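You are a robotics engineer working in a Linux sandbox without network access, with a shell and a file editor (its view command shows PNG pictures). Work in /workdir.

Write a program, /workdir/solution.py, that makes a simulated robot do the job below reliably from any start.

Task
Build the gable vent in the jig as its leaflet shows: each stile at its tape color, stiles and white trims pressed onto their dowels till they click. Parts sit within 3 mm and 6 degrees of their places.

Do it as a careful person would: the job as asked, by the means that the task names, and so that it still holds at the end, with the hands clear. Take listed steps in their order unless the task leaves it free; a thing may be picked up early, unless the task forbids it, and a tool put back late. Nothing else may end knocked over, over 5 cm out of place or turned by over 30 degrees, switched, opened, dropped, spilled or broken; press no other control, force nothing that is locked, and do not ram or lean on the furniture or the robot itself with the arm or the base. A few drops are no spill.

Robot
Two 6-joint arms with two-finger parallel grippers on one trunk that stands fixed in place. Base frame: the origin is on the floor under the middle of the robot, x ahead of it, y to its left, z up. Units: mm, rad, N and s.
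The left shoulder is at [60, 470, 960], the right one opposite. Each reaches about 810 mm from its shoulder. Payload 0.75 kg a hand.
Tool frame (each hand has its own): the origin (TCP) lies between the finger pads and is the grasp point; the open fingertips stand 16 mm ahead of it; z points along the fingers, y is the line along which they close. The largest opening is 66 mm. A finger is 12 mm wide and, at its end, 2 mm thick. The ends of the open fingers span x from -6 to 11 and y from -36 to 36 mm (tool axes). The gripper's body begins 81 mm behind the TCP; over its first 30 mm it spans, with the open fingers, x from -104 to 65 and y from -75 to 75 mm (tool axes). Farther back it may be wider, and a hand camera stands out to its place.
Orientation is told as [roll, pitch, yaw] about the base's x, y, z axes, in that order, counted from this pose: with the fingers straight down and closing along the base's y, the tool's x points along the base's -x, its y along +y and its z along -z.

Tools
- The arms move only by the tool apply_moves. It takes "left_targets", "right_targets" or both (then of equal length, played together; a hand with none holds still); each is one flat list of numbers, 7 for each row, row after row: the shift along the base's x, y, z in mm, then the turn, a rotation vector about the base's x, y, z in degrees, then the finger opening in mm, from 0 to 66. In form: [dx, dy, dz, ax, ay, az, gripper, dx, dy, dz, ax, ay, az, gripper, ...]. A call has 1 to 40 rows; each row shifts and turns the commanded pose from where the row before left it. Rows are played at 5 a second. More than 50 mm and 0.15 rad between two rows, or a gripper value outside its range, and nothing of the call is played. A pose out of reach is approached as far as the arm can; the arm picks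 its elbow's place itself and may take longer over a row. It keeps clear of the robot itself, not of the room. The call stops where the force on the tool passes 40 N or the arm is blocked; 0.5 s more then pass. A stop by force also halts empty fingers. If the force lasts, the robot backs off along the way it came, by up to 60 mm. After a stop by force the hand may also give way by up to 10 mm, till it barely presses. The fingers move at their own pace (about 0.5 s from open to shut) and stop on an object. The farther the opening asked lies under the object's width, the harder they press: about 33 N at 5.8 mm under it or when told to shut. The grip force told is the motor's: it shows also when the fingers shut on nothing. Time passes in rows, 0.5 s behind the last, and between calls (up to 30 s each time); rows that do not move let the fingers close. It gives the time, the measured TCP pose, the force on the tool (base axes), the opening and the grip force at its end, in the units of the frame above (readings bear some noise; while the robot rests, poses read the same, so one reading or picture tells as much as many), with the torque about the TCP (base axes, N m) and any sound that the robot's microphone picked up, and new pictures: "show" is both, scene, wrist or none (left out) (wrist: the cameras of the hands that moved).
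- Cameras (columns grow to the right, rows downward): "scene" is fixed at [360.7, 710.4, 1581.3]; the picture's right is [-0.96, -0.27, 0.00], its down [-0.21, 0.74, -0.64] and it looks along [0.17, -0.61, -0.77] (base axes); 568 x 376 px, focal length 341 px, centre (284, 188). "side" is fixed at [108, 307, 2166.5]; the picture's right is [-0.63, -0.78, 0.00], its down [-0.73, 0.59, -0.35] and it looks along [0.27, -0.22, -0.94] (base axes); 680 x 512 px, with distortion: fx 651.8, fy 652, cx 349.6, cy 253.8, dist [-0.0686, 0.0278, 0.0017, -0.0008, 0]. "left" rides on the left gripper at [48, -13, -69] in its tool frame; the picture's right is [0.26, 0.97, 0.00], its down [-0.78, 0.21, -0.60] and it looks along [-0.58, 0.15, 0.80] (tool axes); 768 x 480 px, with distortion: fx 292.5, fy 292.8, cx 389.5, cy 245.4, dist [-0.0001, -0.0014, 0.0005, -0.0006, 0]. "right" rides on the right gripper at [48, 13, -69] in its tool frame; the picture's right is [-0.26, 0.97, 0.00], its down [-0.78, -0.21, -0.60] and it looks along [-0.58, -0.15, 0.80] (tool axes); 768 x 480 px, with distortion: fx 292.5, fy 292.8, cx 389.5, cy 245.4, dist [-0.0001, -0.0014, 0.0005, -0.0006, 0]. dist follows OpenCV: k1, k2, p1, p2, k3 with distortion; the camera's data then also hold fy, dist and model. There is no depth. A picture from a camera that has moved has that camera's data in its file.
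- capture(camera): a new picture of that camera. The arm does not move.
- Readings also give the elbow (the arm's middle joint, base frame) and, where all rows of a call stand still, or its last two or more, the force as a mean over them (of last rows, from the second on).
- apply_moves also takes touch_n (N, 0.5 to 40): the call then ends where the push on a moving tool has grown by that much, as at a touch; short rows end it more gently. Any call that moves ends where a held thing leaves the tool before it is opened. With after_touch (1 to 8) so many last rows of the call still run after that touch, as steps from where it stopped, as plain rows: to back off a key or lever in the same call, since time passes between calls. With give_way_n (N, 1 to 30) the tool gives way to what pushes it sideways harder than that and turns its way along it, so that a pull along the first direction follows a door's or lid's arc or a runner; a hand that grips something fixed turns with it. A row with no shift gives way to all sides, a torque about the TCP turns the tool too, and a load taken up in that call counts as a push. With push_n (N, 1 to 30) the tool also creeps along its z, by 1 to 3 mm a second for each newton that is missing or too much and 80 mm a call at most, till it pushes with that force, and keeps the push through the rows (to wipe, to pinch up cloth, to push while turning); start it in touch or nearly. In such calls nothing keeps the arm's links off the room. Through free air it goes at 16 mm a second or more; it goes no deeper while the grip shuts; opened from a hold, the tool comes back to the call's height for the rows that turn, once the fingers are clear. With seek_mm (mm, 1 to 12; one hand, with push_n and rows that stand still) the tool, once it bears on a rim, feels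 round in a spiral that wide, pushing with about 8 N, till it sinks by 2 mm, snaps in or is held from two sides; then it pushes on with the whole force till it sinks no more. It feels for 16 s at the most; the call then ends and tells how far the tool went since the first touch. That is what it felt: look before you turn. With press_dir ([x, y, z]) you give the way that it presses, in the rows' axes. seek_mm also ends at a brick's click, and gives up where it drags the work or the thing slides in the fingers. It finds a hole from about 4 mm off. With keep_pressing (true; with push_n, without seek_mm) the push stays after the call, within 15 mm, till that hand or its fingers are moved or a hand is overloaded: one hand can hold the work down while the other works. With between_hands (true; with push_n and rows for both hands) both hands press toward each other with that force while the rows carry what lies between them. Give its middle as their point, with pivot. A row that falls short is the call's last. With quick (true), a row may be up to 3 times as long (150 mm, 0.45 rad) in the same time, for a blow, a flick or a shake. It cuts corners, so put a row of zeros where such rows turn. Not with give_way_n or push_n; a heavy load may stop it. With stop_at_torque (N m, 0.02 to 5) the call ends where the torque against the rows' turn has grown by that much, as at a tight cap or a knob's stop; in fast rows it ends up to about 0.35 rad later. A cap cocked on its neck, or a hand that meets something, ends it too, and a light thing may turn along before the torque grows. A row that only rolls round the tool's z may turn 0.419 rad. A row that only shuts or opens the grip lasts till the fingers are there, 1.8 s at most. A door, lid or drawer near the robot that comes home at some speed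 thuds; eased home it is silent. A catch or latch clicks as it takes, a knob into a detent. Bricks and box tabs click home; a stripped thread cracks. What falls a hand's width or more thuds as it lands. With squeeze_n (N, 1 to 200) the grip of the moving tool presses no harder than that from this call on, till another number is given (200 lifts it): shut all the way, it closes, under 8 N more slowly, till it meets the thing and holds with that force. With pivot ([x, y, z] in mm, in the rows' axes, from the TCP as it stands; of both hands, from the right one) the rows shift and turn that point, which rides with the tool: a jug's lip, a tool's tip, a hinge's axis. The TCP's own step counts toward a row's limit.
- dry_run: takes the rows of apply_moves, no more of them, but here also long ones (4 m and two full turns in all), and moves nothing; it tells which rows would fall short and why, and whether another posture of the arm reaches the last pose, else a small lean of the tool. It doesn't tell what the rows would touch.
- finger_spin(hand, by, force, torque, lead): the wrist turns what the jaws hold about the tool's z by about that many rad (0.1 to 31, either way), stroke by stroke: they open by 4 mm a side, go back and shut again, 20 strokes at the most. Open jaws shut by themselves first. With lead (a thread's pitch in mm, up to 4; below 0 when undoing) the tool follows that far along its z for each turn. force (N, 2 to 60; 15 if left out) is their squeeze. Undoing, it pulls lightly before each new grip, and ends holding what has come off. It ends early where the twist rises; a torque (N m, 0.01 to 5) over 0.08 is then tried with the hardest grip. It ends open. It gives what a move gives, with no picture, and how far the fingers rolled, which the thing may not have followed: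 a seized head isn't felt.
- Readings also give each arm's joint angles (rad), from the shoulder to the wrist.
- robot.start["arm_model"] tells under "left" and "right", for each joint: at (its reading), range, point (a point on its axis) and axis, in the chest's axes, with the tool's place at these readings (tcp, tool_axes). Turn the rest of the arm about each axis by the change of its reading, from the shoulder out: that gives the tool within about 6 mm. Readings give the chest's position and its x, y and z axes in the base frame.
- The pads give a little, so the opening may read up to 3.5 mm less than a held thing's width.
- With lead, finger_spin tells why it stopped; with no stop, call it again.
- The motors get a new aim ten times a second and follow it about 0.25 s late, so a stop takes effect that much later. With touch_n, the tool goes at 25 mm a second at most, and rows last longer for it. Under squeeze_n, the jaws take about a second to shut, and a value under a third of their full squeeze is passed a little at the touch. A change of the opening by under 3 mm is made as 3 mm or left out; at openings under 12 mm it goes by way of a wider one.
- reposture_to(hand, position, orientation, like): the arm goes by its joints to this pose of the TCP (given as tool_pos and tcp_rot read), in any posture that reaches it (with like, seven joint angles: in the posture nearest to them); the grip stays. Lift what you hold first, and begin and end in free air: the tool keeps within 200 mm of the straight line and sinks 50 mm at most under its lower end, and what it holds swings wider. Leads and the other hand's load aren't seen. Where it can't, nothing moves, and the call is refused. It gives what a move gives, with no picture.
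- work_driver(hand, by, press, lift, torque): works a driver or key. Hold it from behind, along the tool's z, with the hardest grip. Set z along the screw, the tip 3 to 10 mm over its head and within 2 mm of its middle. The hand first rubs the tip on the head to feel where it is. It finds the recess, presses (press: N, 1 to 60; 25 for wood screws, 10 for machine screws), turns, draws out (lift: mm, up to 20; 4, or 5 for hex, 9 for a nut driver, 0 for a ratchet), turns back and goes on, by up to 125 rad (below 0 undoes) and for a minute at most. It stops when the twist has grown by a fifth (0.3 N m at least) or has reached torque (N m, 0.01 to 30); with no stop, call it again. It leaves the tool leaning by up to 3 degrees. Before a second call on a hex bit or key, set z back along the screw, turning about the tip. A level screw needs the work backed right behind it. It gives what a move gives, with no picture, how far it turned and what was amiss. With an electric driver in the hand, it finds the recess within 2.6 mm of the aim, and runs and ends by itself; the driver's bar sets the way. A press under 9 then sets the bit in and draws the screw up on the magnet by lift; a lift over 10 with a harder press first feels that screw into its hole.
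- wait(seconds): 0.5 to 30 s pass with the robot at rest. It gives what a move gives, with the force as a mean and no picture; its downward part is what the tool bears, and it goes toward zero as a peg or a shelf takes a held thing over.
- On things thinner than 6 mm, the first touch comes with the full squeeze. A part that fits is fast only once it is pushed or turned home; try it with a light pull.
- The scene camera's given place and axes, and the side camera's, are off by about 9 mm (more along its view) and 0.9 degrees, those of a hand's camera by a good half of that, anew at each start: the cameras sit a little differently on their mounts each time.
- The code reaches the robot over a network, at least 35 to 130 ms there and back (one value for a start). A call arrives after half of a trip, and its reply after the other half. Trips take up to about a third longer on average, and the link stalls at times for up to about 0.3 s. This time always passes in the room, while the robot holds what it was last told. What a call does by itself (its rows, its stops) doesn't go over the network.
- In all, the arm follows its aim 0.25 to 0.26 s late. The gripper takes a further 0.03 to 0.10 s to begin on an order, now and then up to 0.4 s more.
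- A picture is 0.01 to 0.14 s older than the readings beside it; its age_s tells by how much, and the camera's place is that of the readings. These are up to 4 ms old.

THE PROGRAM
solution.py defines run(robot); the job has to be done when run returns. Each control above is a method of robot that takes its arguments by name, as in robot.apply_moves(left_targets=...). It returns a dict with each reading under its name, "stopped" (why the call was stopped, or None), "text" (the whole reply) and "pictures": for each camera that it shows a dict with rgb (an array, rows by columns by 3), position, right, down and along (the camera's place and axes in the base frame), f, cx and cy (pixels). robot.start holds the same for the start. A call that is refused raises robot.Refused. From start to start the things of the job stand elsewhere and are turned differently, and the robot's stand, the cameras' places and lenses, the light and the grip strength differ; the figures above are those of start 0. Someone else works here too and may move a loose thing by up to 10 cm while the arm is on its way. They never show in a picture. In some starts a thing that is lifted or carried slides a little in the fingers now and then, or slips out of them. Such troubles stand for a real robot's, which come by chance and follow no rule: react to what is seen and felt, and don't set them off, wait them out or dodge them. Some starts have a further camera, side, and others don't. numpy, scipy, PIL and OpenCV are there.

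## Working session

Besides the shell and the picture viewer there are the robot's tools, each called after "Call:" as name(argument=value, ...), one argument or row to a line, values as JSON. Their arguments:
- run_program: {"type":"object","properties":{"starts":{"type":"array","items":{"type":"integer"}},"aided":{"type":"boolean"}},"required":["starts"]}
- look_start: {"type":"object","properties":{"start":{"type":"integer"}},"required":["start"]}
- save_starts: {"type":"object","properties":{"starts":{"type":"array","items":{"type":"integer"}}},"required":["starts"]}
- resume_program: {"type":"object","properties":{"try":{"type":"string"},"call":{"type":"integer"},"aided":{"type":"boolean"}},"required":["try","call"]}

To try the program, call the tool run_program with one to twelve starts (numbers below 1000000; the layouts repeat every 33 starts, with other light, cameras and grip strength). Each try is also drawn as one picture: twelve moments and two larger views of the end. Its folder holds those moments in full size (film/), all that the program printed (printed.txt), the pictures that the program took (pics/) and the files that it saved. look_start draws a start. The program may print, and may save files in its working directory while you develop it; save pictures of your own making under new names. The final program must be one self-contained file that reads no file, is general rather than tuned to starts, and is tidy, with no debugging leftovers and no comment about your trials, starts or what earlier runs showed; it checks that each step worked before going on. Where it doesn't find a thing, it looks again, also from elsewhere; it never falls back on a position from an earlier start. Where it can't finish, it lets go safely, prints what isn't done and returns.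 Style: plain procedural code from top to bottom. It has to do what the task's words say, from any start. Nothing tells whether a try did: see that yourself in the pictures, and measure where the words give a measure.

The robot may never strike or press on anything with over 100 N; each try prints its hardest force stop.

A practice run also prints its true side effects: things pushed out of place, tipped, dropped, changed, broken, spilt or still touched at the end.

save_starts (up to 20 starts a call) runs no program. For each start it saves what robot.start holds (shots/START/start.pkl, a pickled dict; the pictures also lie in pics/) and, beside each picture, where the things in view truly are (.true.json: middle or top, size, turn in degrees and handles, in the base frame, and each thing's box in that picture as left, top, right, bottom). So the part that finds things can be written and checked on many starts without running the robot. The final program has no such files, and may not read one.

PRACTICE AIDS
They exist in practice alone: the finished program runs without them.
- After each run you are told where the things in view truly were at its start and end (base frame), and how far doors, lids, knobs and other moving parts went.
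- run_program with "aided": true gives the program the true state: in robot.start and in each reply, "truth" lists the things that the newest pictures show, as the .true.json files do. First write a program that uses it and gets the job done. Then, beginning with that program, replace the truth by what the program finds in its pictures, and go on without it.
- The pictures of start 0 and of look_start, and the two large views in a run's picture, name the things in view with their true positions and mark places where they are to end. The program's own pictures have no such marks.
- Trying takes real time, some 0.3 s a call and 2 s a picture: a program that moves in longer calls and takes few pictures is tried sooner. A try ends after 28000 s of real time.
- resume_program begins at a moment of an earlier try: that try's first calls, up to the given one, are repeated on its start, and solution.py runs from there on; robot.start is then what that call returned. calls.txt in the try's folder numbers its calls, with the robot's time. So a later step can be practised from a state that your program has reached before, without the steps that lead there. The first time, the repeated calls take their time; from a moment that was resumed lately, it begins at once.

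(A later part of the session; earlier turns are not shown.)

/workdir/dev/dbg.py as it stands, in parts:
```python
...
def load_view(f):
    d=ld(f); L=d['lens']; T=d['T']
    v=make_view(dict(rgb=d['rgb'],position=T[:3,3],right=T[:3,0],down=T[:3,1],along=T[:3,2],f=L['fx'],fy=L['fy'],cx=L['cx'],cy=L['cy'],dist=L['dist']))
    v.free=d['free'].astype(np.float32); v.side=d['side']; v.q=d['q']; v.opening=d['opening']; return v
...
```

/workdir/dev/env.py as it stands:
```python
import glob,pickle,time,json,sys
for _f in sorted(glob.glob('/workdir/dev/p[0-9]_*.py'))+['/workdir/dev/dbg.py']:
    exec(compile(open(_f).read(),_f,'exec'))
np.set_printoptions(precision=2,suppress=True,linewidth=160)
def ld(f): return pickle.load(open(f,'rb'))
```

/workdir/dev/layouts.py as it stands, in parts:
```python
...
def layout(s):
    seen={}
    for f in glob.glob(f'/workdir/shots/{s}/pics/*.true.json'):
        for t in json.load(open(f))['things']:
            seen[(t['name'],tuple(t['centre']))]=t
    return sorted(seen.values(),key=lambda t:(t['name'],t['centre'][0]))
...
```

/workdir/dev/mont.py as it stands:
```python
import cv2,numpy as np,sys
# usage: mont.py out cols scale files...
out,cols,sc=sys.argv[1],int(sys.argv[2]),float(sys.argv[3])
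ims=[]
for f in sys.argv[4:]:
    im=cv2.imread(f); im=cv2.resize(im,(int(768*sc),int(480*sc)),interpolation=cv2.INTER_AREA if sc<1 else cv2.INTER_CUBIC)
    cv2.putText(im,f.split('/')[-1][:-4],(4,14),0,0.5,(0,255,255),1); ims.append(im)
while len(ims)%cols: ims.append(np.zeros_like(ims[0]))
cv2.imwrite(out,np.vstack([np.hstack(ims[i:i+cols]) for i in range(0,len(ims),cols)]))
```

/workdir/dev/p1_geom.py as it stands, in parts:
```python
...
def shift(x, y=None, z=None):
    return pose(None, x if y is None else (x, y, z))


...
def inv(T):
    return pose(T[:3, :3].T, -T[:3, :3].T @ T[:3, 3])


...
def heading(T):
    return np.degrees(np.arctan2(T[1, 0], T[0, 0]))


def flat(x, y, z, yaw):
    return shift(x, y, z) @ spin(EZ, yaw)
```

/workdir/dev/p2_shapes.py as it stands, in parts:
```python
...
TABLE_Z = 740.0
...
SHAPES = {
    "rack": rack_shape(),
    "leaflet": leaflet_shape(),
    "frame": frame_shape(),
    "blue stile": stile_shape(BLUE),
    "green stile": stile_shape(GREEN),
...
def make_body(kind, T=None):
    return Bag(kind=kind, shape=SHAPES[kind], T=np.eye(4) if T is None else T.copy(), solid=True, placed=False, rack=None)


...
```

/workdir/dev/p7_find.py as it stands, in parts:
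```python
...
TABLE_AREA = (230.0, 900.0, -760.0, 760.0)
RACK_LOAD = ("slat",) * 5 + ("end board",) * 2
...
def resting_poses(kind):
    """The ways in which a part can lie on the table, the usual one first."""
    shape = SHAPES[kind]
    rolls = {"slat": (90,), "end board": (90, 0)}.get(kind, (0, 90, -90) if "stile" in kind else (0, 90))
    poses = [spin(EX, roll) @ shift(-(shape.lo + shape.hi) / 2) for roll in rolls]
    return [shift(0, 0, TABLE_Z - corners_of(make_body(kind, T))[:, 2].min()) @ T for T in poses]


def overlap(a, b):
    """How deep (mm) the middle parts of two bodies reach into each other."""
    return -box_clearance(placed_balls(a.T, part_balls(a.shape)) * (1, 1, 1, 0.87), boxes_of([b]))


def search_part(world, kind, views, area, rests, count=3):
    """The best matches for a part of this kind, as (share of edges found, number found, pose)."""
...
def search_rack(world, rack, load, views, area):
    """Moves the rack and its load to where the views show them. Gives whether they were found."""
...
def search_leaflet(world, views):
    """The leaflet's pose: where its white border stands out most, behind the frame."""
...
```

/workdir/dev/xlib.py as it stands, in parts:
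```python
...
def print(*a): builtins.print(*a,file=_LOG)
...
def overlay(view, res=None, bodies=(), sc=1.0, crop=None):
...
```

Call:
run_program(
  starts=[33,36,42,43,46,52,63,65],
  aided=true,
)

```text
start 33: the program ran to its end; ended at 150 s after 61 calls; force stops 0; side effects: none; picture: runs/017_start33/film.png
truly, at the start (base frame, mm): end board middle [638.0, -321.0, 773.0], turned -103.0 degrees; end board middle [671.0, -328.0, 773.0], turned -103.0 degrees; cedar slat middle [472.0, -283.0, 770.0], turned -103.0 degrees; cedar slat middle [505.0, -291.0, 770.0], turned -103.0 degrees; cedar slat middle [538.0, -298.0, 770.0], turned -103.0 degrees; cedar slat middle [571.0, -306.0, 770.0], turned -103.0 degrees; cedar slat middle [605.0, -313.0, 770.0], turned -103.0 degrees; blue taped stile middle [594.0, 169.0, 767.0], turned 0.0 degrees; green taped stile middle [642.0, 236.0, 767.0], turned 11.0 degrees; long trim middle [563.0, 323.0, 749.0], turned -3.0 degrees; long trim middle [556.0, 429.0, 749.0], turned 162.0 degrees; short trim middle [509.0, -491.0, 749.0], turned 172.0 degrees; short trim middle [639.0, -486.0, 749.0], turned -94.0 degrees; slat rack middle [571.0, -306.0, 750.0], turned -103.0 degrees; screen frame middle [580.0, -20.0, 753.0], turned -90.0 degrees
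truly, at the end (base frame, mm): end board middle [638.0, -321.0, 773.0], turned -103.0 degrees; end board middle [671.0, -328.0, 773.0], turned -103.0 degrees; cedar slat middle [472.0, -283.0, 770.0], turned -103.0 degrees; cedar slat middle [505.0, -291.0, 770.0], turned -103.0 degrees; cedar slat middle [538.0, -298.0, 770.0], turned -103.0 degrees; cedar slat middle [571.0, -306.0, 770.0], turned -103.0 degrees; cedar slat middle [605.0, -313.0, 770.0], turned -103.0 degrees; blue taped stile middle [594.0, 169.0, 767.0], turned 0.0 degrees; green taped stile middle [642.0, 236.0, 767.0], turned 11.0 degrees; long trim middle [563.0, 323.0, 749.0], turned -3.0 degrees; long trim middle [556.0, 429.0, 749.0], turned 162.0 degrees; short trim middle [509.0, -491.0, 749.0], turned 172.0 degrees; short trim middle [639.0, -486.0, 749.0], turned -94.0 degrees; slat rack middle [571.0, -306.0, 750.0], turned -103.0 degrees

start 36: the program ran to its end; ended at 113 s after 55 calls; force stops 0; side effects: none; picture: runs/017_start36/film.png
truly, at the start (base frame, mm): end board middle [599.0, -234.0, 773.0], turned -93.0 degrees; end board middle [633.0, -236.0, 773.0], turned -93.0 degrees; cedar slat middle [429.0, -225.0, 770.0], turned -93.0 degrees; cedar slat middle [463.0, -227.0, 770.0], turned -93.0 degrees; cedar slat middle [497.0, -228.0, 770.0], turned -93.0 degrees; cedar slat middle [531.0, -230.0, 770.0], turned -93.0 degrees; cedar slat middle [565.0, -232.0, 770.0], turned -93.0 degrees; blue taped stile middle [493.0, 295.0, 767.0], turned 0.0 degrees; green taped stile middle [504.0, 344.0, 767.0], turned 0.0 degrees; long trim middle [479.0, 434.0, 749.0], turned 17.0 degrees; long trim middle [637.0, 534.0, 749.0], turned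 -176.0 degrees; short trim middle [413.0, -385.0, 749.0], turned -43.0 degrees; short trim middle [689.0, -352.0, 749.0], turned 7.0 degrees; slat rack middle [531.0, -230.0, 750.0], turned -93.0 degrees; screen frame middle [530.0, 80.0, 753.0], turned -90.0 degrees
truly, at the end (base frame, mm): end board middle [599.0, -234.0, 773.0], turned -93.0 degrees; end board middle [633.0, -236.0, 773.0], turned -93.0 degrees; cedar slat middle [429.0, -225.0, 770.0], turned -93.0 degrees; cedar slat middle [463.0, -227.0, 770.0], turned -93.0 degrees; cedar slat middle [497.0, -228.0, 770.0], turned -93.0 degrees; cedar slat middle [531.0, -230.0, 770.0], turned -93.0 degrees; cedar slat middle [565.0, -232.0, 770.0], turned -93.0 degrees; blue taped stile middle [493.0, 295.0, 767.0], turned 0.0 degrees; green taped stile middle [504.0, 344.0, 767.0], turned 0.0 degrees; long trim middle [479.0, 434.0, 749.0], turned 17.0 degrees; long trim middle [637.0, 534.0, 749.0], turned -176.0 degrees; short trim middle [413.0, -385.0, 749.0], turned -43.0 degrees; short trim middle [689.0, -352.0, 749.0], turned 7.0 degrees; slat rack middle [531.0, -230.0, 750.0], turned -93.0 degrees

start 42: the program ran to its end; ended at 134 s after 57 calls; force stops 0; side effects: none; picture: runs/017_start42/film.png
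truly, at the start (base frame, mm): end board middle [600.0, -270.0, 773.0], turned -85.0 degrees; end board middle [634.0, -267.0, 773.0], turned -85.0 degrees; cedar slat middle [431.0, -284.0, 770.0], turned -85.0 degrees; cedar slat middle [465.0, -281.0, 770.0], turned -85.0 degrees; cedar slat middle [498.0, -278.0, 770.0], turned -85.0 degrees; cedar slat middle [532.0, -276.0, 770.0], turned -85.0 degrees; cedar slat middle [566.0, -273.0, 770.0], turned -85.0 degrees; blue taped stile middle [545.0, 180.0, 767.0], turned -8.0 degrees; green taped stile middle [629.0, 240.0, 767.0], turned 180.0 degrees; long trim middle [675.0, 312.0, 749.0], turned 2.0 degrees; long trim middle [556.0, 417.0, 749.0], turned 6.0 degrees; short trim middle [527.0, -526.0, 749.0], turned -148.0 degrees; short trim middle [707.0, -428.0, 749.0], turned 62.0 degrees; screen frame middle [580.0, -20.0, 753.0], turned -90.0 degrees; slat rack middle [532.0, -276.0, 750.0], turned -85.0 degrees
truly, at the end (base frame, mm): end board middle [600.0, -270.0, 773.0], turned -85.0 degrees; end board middle [634.0, -267.0, 773.0], turned -85.0 degrees; cedar slat middle [431.0, -284.0, 770.0], turned -85.0 degrees; cedar slat middle [465.0, -281.0, 770.0], turned -85.0 degrees; cedar slat middle [498.0, -278.0, 770.0], turned -85.0 degrees; cedar slat middle [532.0, -276.0, 770.0], turned -85.0 degrees; cedar slat middle [566.0, -273.0, 770.0], turned -85.0 degrees; blue taped stile middle [545.0, 180.0, 767.0], turned -8.0 degrees; green taped stile middle [629.0, 240.0, 767.0], turned 180.0 degrees; long trim middle [675.0, 312.0, 749.0], turned 2.0 degrees; long trim middle [556.0, 417.0, 749.0], turned 6.0 degrees; short trim middle [527.0, -526.0, 749.0], turned -148.0 degrees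; short trim middle [707.0, -428.0, 749.0], turned 62.0 degrees; slat rack middle [532.0, -276.0, 750.0], turned -85.0 degrees

start 43: the program ran to its end; ended at 122 s after 53 calls; force stops 0; side effects: none; picture: runs/017_start43/film.png
truly, at the start (base frame, mm): end board middle [583.0, -238.0, 773.0], turned -98.0 degrees; end board middle [617.0, -242.0, 773.0], turned -98.0 degrees; cedar slat middle [415.0, -213.0, 770.0], turned -98.0 degrees; cedar slat middle [448.0, -218.0, 770.0], turned -98.0 degrees; cedar slat middle [482.0, -223.0, 770.0], turned -98.0 degrees; cedar slat middle [516.0, -228.0, 770.0], turned -98.0 degrees; cedar slat middle [549.0, -233.0, 770.0], turned -98.0 degrees; blue taped stile middle [508.0, 273.0, 767.0], turned -7.0 degrees; green taped stile middle [679.0, 350.0, 767.0], turned -180.0 degrees; long trim middle [537.0, 420.0, 749.0], turned -1.0 degrees; long trim middle [451.0, 531.0, 749.0], turned 167.0 degrees; short trim middle [399.0, -388.0, 749.0], turned 95.0 degrees; short trim middle [499.0, -431.0, 749.0], turned -116.0 degrees; slat rack middle [516.0, -228.0, 750.0], turned -98.0 degrees; screen frame middle [480.0, 80.0, 753.0], turned -90.0 degrees
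truly, at the end (base frame, mm): end board middle [583.0, -238.0, 773.0], turned -98.0 degrees; end board middle [617.0, -242.0, 773.0], turned -98.0 degrees; cedar slat middle [415.0, -213.0, 770.0], turned -98.0 degrees; cedar slat middle [448.0, -218.0, 770.0], turned -98.0 degrees; cedar slat middle [482.0, -223.0, 770.0], turned -98.0 degrees; cedar slat middle [516.0, -228.0, 770.0], turned -98.0 degrees; cedar slat middle [549.0, -233.0, 770.0], turned -98.0 degrees; blue taped stile middle [508.0, 273.0, 767.0], turned -7.0 degrees; green taped stile middle [679.0, 350.0, 767.0], turned -180.0 degrees; long trim middle [537.0, 420.0, 749.0], turned -1.0 degrees; long trim middle [451.0, 531.0, 749.0], turned 167.0 degrees; short trim middle [399.0, -388.0, 749.0], turned 95.0 degrees; short trim middle [499.0, -431.0, 749.0], turned -116.0 degrees; slat rack middle [516.0, -228.0, 750.0], turned -98.0 degrees

start 46: the program ran to its end; ended at 136 s after 59 calls; force stops 0; side effects: none; picture: runs/017_start46/film.png
truly, at the start (base frame, mm): end board middle [610.0, -275.0, 773.0], turned -110.0 degrees; end board middle [642.0, -286.0, 773.0], turned -110.0 degrees; cedar slat middle [450.0, -216.0, 770.0], turned -110.0 degrees; cedar slat middle [482.0, -228.0, 770.0], turned -110.0 degrees; cedar slat middle [514.0, -239.0, 770.0], turned -110.0 degrees; cedar slat middle [546.0, -251.0, 770.0], turned -110.0 degrees; cedar slat middle [578.0, -263.0, 770.0], turned -110.0 degrees; blue taped stile middle [541.0, 244.0, 767.0], turned -5.0 degrees; green taped stile middle [530.0, 294.0, 767.0], turned 0.0 degrees; long trim middle [581.0, 361.0, 749.0], turned -6.0 degrees; long trim middle [502.0, 508.0, 749.0],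 turned 12.0 degrees; short trim middle [461.0, -482.0, 749.0], turned -94.0 degrees; short trim middle [584.0, -464.0, 749.0], turned 12.0 degrees; slat rack middle [546.0, -251.0, 750.0], turned -110.0 degrees; screen frame middle [530.0, 30.0, 753.0], turned -90.0 degrees
truly, at the end (base frame, mm): end board middle [610.0, -275.0, 773.0], turned -110.0 degrees; end board middle [642.0, -286.0, 773.0], turned -110.0 degrees; cedar slat middle [450.0, -216.0, 770.0], turned -110.0 degrees; cedar slat middle [482.0, -228.0, 770.0], turned -110.0 degrees; cedar slat middle [514.0, -239.0, 770.0], turned -110.0 degrees; cedar slat middle [546.0, -251.0, 770.0], turned -110.0 degrees; cedar slat middle [578.0, -263.0, 770.0], turned -110.0 degrees; blue taped stile middle [541.0, 244.0, 767.0], turned -5.0 degrees; green taped stile middle [530.0, 294.0, 767.0], turned 0.0 degrees; long trim middle [581.0, 361.0, 749.0], turned -6.0 degrees; long trim middle [502.0, 508.0, 749.0], turned 12.0 degrees; short trim middle [461.0, -482.0, 749.0], turned -94.0 degrees; short trim middle [584.0, -464.0, 749.0], turned 12.0 degrees; slat rack middle [546.0, -251.0, 750.0], turned -110.0 degrees

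start 52: the program ran to its end; ended at 118 s after 55 calls; force stops 0; side effects: none; picture: runs/017_start52/film.png
truly, at the start (base frame, mm): end board middle [586.0, -229.0, 773.0], turned -85.0 degrees; end board middle [620.0, -226.0, 773.0], turned -85.0 degrees; cedar slat middle [417.0, -242.0, 770.0], turned -85.0 degrees; cedar slat middle [451.0, -240.0, 770.0], turned -85.0 degrees; cedar slat middle [485.0, -237.0, 770.0], turned -85.0 degrees; cedar slat middle [519.0, -234.0, 770.0], turned -85.0 degrees; cedar slat middle [552.0, -231.0, 770.0], turned -85.0 degrees; blue taped stile middle [462.0, 288.0, 767.0], turned -3.0 degrees; green taped stile middle [475.0, 356.0, 767.0], turned -2.0 degrees; long trim middle [470.0, 409.0, 749.0], turned 1.0 degrees; long trim middle [529.0, 554.0, 749.0], turned 39.0 degrees; short trim middle [357.0, -398.0, 749.0], turned -59.0 degrees; short trim middle [525.0, -390.0, 749.0], turned 179.0 degrees; slat rack middle [519.0, -234.0, 750.0], turned -85.0 degrees; screen frame middle [480.0, 80.0, 753.0], turned -90.0 degrees
truly, at the end (base frame, mm): end board middle [586.0, -229.0, 773.0], turned -85.0 degrees; end board middle [620.0, -226.0, 773.0], turned -85.0 degrees; cedar slat middle [417.0, -242.0, 770.0], turned -85.0 degrees; cedar slat middle [451.0, -240.0, 770.0], turned -85.0 degrees; cedar slat middle [485.0, -237.0, 770.0], turned -85.0 degrees; cedar slat middle [519.0, -234.0, 770.0], turned -85.0 degrees; cedar slat middle [552.0, -231.0, 770.0], turned -85.0 degrees; blue taped stile middle [462.0, 288.0, 767.0], turned -3.0 degrees; green taped stile middle [475.0, 356.0, 767.0], turned -2.0 degrees; long trim middle [470.0, 409.0, 749.0], turned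 1.0 degrees; long trim middle [529.0, 554.0, 749.0], turned 39.0 degrees; short trim middle [357.0, -398.0, 749.0], turned -59.0 degrees; short trim middle [525.0, -390.0, 749.0], turned 179.0 degrees; slat rack middle [519.0, -234.0, 750.0], turned -85.0 degrees

start 63: the program ran to its end; ended at 136 s after 58 calls; force stops 0; side effects: none; picture: runs/017_start63/film.png
truly, at the start (base frame, mm): end board middle [667.0, -262.0, 773.0], turned -94.0 degrees; end board middle [701.0, -265.0, 773.0], turned -94.0 degrees; cedar slat middle [497.0, -249.0, 770.0], turned -94.0 degrees; cedar slat middle [531.0, -252.0, 770.0], turned -94.0 degrees; cedar slat middle [565.0, -255.0, 770.0], turned -94.0 degrees; cedar slat middle [599.0, -257.0, 770.0], turned -94.0 degrees; cedar slat middle [633.0, -260.0, 770.0], turned -94.0 degrees; blue taped stile middle [523.0, 234.0, 767.0], turned -3.0 degrees; green taped stile middle [547.0, 282.0, 767.0], turned 1.0 degrees; long trim middle [578.0, 400.0, 749.0], turned -8.0 degrees; long trim middle [576.0, 548.0, 749.0], turned 18.0 degrees; short trim middle [495.0, -370.0, 749.0], turned 0.0 degrees; short trim middle [553.0, -468.0, 749.0], turned 1.0 degrees; screen frame middle [580.0, 30.0, 753.0], turned -90.0 degrees; slat rack middle [599.0, -257.0, 750.0], turned -94.0 degrees
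truly, at the end (base frame, mm): end board middle [667.0, -262.0, 773.0], turned -94.0 degrees; end board middle [701.0, -265.0, 773.0], turned -94.0 degrees; cedar slat middle [497.0, -249.0, 770.0], turned -94.0 degrees; cedar slat middle [531.0, -252.0, 770.0], turned -94.0 degrees; cedar slat middle [565.0, -255.0, 770.0], turned -94.0 degrees; cedar slat middle [599.0, -257.0, 770.0], turned -94.0 degrees; cedar slat middle [633.0, -260.0, 770.0], turned -94.0 degrees; blue taped stile middle [523.0, 234.0, 767.0], turned -3.0 degrees; green taped stile middle [547.0, 282.0, 767.0], turned 1.0 degrees; long trim middle [578.0, 400.0, 749.0], turned -8.0 degrees; long trim middle [576.0, 548.0, 749.0], turned 18.0 degrees; short trim middle [495.0, -370.0, 749.0], turned 0.0 degrees; short trim middle [553.0, -468.0, 749.0], turned 1.0 degrees; slat rack middle [599.0, -257.0, 750.0], turned -94.0 degrees

start 65: the program ran to its end; ended at 123 s after 56 calls; force stops 0; side effects: none; picture: runs/017_start65/film.png
truly, at the start (base frame, mm): end board middle [546.0, -232.0, 773.0], turned -85.0 degrees; end board middle [580.0, -229.0, 773.0], turned -85.0 degrees; cedar slat middle [376.0, -246.0, 770.0], turned -85.0 degrees; cedar slat middle [410.0, -243.0, 770.0], turned -85.0 degrees; cedar slat middle [444.0, -240.0, 770.0], turned -85.0 degrees; cedar slat middle [478.0, -238.0, 770.0], turned -85.0 degrees; cedar slat middle [512.0, -235.0, 770.0], turned -85.0 degrees; blue taped stile middle [602.0, 216.0, 767.0], turned -179.0 degrees; green taped stile middle [713.0, 273.0, 767.0], turned 175.0 degrees; long trim middle [597.0, 363.0, 749.0], turned 0.0 degrees; long trim middle [629.0, 448.0, 749.0], turned 11.0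 degrees; short trim middle [420.0, -408.0, 749.0], turned -91.0 degrees; short trim middle [603.0, -417.0, 749.0], turned 151.0 degrees; slat rack middle [478.0, -238.0, 750.0], turned -85.0 degrees; screen frame middle [530.0, 30.0, 753.0], turned -90.0 degrees
truly, at the end (base frame, mm): end board middle [546.0, -232.0, 773.0], turned -85.0 degrees; end board middle [580.0, -229.0, 773.0], turned -85.0 degrees; cedar slat middle [376.0, -246.0, 770.0], turned -85.0 degrees; cedar slat middle [410.0, -243.0, 770.0], turned -85.0 degrees; cedar slat middle [444.0, -240.0, 770.0], turned -85.0 degrees; cedar slat middle [478.0, -238.0, 770.0], turned -85.0 degrees; cedar slat middle [512.0, -235.0, 770.0], turned -85.0 degrees; blue taped stile middle [602.0, 216.0, 767.0], turned -179.0 degrees; green taped stile middle [713.0, 273.0, 767.0], turned 175.0 degrees; long trim middle [597.0, 363.0, 749.0], turned 0.0 degrees; long trim middle [629.0, 448.0, 749.0], turned 11.0 degrees; short trim middle [420.0, -408.0, 749.0], turned -91.0 degrees; short trim middle [603.0, -417.0, 749.0], turned 151.0 degrees; slat rack middle [478.0, -238.0, 750.0], turned -85.0 degrees
```

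```bash
cd /workdir; for d in runs/017*; do echo $d $(grep -c spot $d/log.txt) $(grep -c sight $d/log.txt) $(tail -2 $d/log.txt | head -1 | sed 's/err.*\] \[np/ [np/' | cut -c1-110); done
cat >> dev/p7_find.py <<'E'


def find_loose(world, kind, views, area, count=1, every_way=False):
    """Adds up to so many parts of a kind that the views show lying about. Gives them."""
    found = []
    for share, _, T in search_part(world, kind, views, area, resting_poses(kind)[:None if every_way else 1], count + 2):
        part = make_body(kind, T)
        if len(found) < count and all(overlap(part, other) < 7 for other in found):
            found.append(part)
    world.parts += found
    return found


def find_rack(world, views):
    rack = make_body("rack", flat(0, 0, TABLE_Z, 0))
    load = [make_body(kind, flat(0, 34 * k - 102, TABLE_Z + 6, 0)) for k, kind in enumerate(RACK_LOAD)]
    if search_rack(world, rack, load, views, TABLE_AREA):
        for part in load:
            part.rack = rack
        world.fixtures.append(rack)
        world.parts += load


def find_all(world, views):
    """Adds whatever is still missing from the picture of the table. Gives whether all is found now."""
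    def missing(kind, count=1):
        return count - sum(b.kind == kind for b in world.fixtures + world.parts)

    if missing("rack"):
        find_rack(world, views)
    if missing("leaflet"):
        world.fixtures += filter(None, [search_leaflet(world, views)])
    loose = (("blue stile", 1), ("green stile", 1), ("long trim", 2), ("short trim", 2))
    for kind, count in loose:
        for every_way in (False, True):
            if missing(kind, count):
                find_loose(world, kind, views, TABLE_AREA, missing(kind, count), every_way)
    return not any(missing(*each) for each in loose + (("rack", 1), ("leaflet", 1)))
E
cat > tmp/t25.py <<'E'
exec(open('/workdir/dev/env.py').read())
NAMES={'screen frame':'frame','blue taped stile':'blue stile','green taped stile':'green stile','cedar slat':'slat','slat rack':'rack','gable vent leaflet':'leaflet'}
sys.path.insert(0,'/workdir/dev'); from layouts import layout
for d in sys.argv[1:]:
    W=ld(d+'/surveyed.pkl'); V=[load_view(f) for f in sorted(glob.glob(d+'/sv*.pkl'))]; W.frame.shape=SHAPES['frame']
    log=open(d+'/off.txt','w'); W.n=0
    def note(name,view,result,*more):
        W.n+=1; print(W.n,name,*[m if isinstance(m,str) else np.round(m,2) for m in more],file=log); cv2.imwrite(f'{d}/o{W.n:03d}.jpg',overlay(view,result))
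    W.note=note; t=time.time(); ok=find_all(W,V); L=layout(int(d.split('start')[1])%33)
    F=[t for t in W.truth if t['name']=='screen frame']; A=flat(*F[0]['centre'][:2],740,-90)@inv(W.frame.T) if F else np.eye(4); out=[]
    for b in W.fixtures+W.parts:
        if b.kind in('zone','frame','slat','end board'): continue
        T=A@b.T@shift(0,96.5*(b.kind=='leaflet'),0); c=[(np.hypot(*(T[:2,3]-t['centre'][:2])),(heading(T)-t['yaw']+180)%360-180) for t in L if NAMES.get(t['name'],t['name'])==b.kind]
        if c: e,y=min(c); y=(y+90)%180-90 if 'trim' in b.kind else y; out.append(f'{b.kind[:2]} {e:.0f}/{y:.0f}')
    print(d[-8:],ok,round(time.time()-t),'s',' '.join(out))
E
(python3 tmp/t25.py runs/017_start{33,36,42,43} & python3 tmp/t25.py runs/017_start{46,52,63,65}; wait) 2>&1 | tail -20
```

```text
runs/017_start33 30 12 frame [578.69 -17.94 740. ] -89.66609142347137 [np.float64(18.7), np.float64(19.0)]
runs/017_start36 30 12 frame [527.23 76.16 740. ] -90.37847940294898 [np.float64(26.3), np.float64(17.9)]
runs/017_start42 30 12 frame [576.26 -21.32 740. ] -90.17832055996224 [np.float64(24.7), np.float64(30.9)]
runs/017_start43 30 12 frame [475.73 80.64 740. ] -90.03480229139971 [np.float64(22.2), np.float64(22.4)]
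runs/017_start46 30 12 frame [528.56 30.76 740. ] -89.82633325856528 [np.float64(26.5), np.float64(19.9)]
runs/017_start52 30 12 frame [479.07 80.2 740. ] -89.88451724647486 [np.float64(18.7), np.float64(21.0)]
runs/017_start63 30 12 frame [574.54 26.06 740. ] -90.29334129719945 [np.float64(22.6), np.float64(21.1)]
runs/017_start65 30 12 frame [531.68 38.71 740. ] -89.4149780234864 [np.float64(21.9), np.float64(28.3)]
_start46 True 17 s ra 1/0 bl 2/0 gr 2/-0 lo 3/-0 lo 2/0 sh 1/0 sh 2/0
_start52 True 17 s ra 2/-0 bl 0/0 gr 1/0 lo 2/0 lo 1/-0 sh 3/-0 sh 3/-0
_start63 True 16 s bl 2/-0 gr 2/-0 lo 2/0 lo 2/1 sh 1/0 sh 1/-0
_start65 True 14 s ra 1/-0 bl 1/0 gr 1/0 lo 1/0 lo 1/1 sh 1/0 sh 1/0
_start33 True 18 s ra 2/0 bl 0/0 gr 1/0 lo 2/0 lo 2/-0 sh 1/0 sh 1/-0
_start36 True 17 s ra 3/-0 bl 1/0 gr 0/-0 lo 1/-0 lo 0/-0 sh 3/0 sh 4/-0
_start42 True 16 s ra 2/-0 bl 2/1 gr 0/-0 lo 4/0 lo 4/0 sh 2/1 sh 2/1
_start43 True 14 s ra 2/-1 le 0/-0 bl 2/-0 gr 2/0 lo 1/0 lo 2/-0 sh 2/-0 sh 2/-0
```

```bash
cd /workdir; grep -h leaflet runs/017*/off.txt | cut -c1-80; for k in "blue stile" "green stile" "long trim" "short trim"; do echo $k; grep -h "search $k" runs/017*/off.txt | awk '{print $(NF-3),$(NF-1),$NF}' | sort -rn | head -22 | tr '\n' ';'; echo; done; grep -h rack runs/017_start3[36]/off.txt | cut -c1-130; python3 dev/mont.py tmp/a.jpg 4 0.55 $(for d in runs/017*; do n=$(grep leaflet $d/off.txt | cut -d' ' -f1); printf "$d/o%03d.jpg " $n; done)
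```

```text
7 leaflet [763.27 -50.82 741.21] -94.75 20.13 0.82 447
7 leaflet [710.87 179.88 741.73] -87.7 22.56 0.93 434
7 leaflet [ 756.79 -111.37  742.49] -91.82 17.77 0.86 357
7 leaflet [674.29  79.69 741.38] -89.08 27.45 0.89 457
7 leaflet [743.93  32.12 741.12] -80.56 25.28 0.81 527
7 leaflet [668.09 111.79 742.41] -80.16 32.1 0.83 436
7 leaflet [794.7  -13.51 741.23] -92.18 25.87 0.9 327
7 leaflet [712.35 -55.57 741.55] -74.84 23.51 0.93 494
blue stile
0.78 0.89 0.94;0.76 0.86 0.93;0.74 0.73 0.93;0.73 0.87 0.92;0.72 0.87 0.91;0.71 0.77 0.95;0.69 0.71 0.88;0.67 0.68 0.97;0.55 0.0 0.95;0.55 0.0 0.95;0.54 0.0 0.96;0.54 0.0 0.93;0.53 0.0 0.94;0.5 0.0 0.95;0.49 0.0 0.93;0.47 0.0 0.94;0.46 0.0 0.97;0.46 0.0 0.94;0.45 0.0 0.96;0.45 0.0 0.95;0.44 0.0 0.93;0.43 0.0 0.95;
green stile
0.79 0.87 0.95;0.77 0.84 0.94;0.76 0.85 0.95;0.75 0.84 0.96;0.75 0.83 0.97;0.74 0.82 0.96;0.74 0.82 0.94;0.72 0.76 0.93;0.65 0.72 0.94;0.53 0.45 0.95;0.52 0.35 0.95;0.49 0.42 0.95;0.48 0.38 0.94;0.47 0.0 0.95;0.45 0.34 0.93;0.45 0.0 0.95;0.44 0.35 0.96;0.44 0.35 0.94;0.44 0.0 0.95;0.43 0.08 0.95;0.43 0.0 0.95;0.43 0.0 0.94;
long trim
0.9 1.0 1.0;0.89 1.0 1.0;0.88 1.0 1.0;0.87 1.0 1.0;0.87 1.0 1.0;0.86 1.0 1.0;0.85 1.0 1.0;0.83 1.0 1.0;0.82 1.0 1.0;0.82 1.0 1.0;0.82 1.0 0.98;0.81 1.0 1.0;0.8 1.0 1.0;0.8 1.0 1.0;0.78 1.0 1.0;0.76 1.0 1.0;0.74 1.0 1.0;0.71 1.0 1.0;0.64 1.0 1.0;0.58 1.0 1.0;0.52 1.0 1.0;0.49 1.0 0.99;
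short trim
0.89 1.0 1.0;0.88 1.0 1.0;0.86 1.0 1.0;0.85 1.0 1.0;0.84 1.0 1.0;0.83 1.0 1.0;0.79 1.0 1.0;0.78 1.0 1.0;0.77 1.0 1.0;0.75 1.0 0.99;0.73 1.0 1.0;0.72 1.0 1.0;0.72 1.0 1.0;0.7 1.0 1.0;0.67 1.0 1.0;0.67 1.0 1.0;
1 rack [ 571.37 -301.87  739.34] 77.51 [0.62 0.68 0.91 0.93 0.92 0.53 0.59] 979.42
2 rack [ 572.17 -302.26  739.22] -102.46 [0.91 0.93 0.92 0.92 0.91 0.94 0.85] 1249.17
3 rack [ 538.51 -294.92  739.96] 77.7 [0.7  0.92 0.9  0.91 0.91 0.64 0.  ] 910.68
4 rack [ 539.17 -295.15  739.89] -102.4 [0.   0.9  0.91 0.92 0.9  0.56 0.92] 959.39
5 rack [ 604.56 -309.25  739.35] 77.54 [0.01 0.62 0.68 0.91 0.93 0.55 0.53] 814.98
6 rack [ 605.03 -309.61  739.04] -102.41 [0.93 0.93 0.93 0.92 0.67 0.85 0.01] 1054.61
1 rack [ 527.76 -230.85  739.89] 86.39 [0.63 0.6  0.93 0.93 0.9  0.57 0.53] 1029.99
2 rack [ 528.09 -231.33  739.77] -93.4 [0.91 0.91 0.89 0.94 0.94 0.9  0.85] 1348.12
3 rack [ 493.94 -228.59  739.98] 86.52 [0.6  0.93 0.92 0.89 0.93 0.54 0.  ] 1004.54
4 rack [ 494.29 -228.93  739.93] -93.34 [0.   0.91 0.92 0.89 0.95 0.67 0.9 ] 1069.65
5 rack [ 561.1  -234.6   739.13] 86.48 [0.   0.59 0.62 0.91 0.89 0.56 0.65] 790.22
6 rack [ 561.63 -234.91  739.06] -93.42 [0.78 0.85 0.89 0.92 0.61 0.82 0.  ] 989.34
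```

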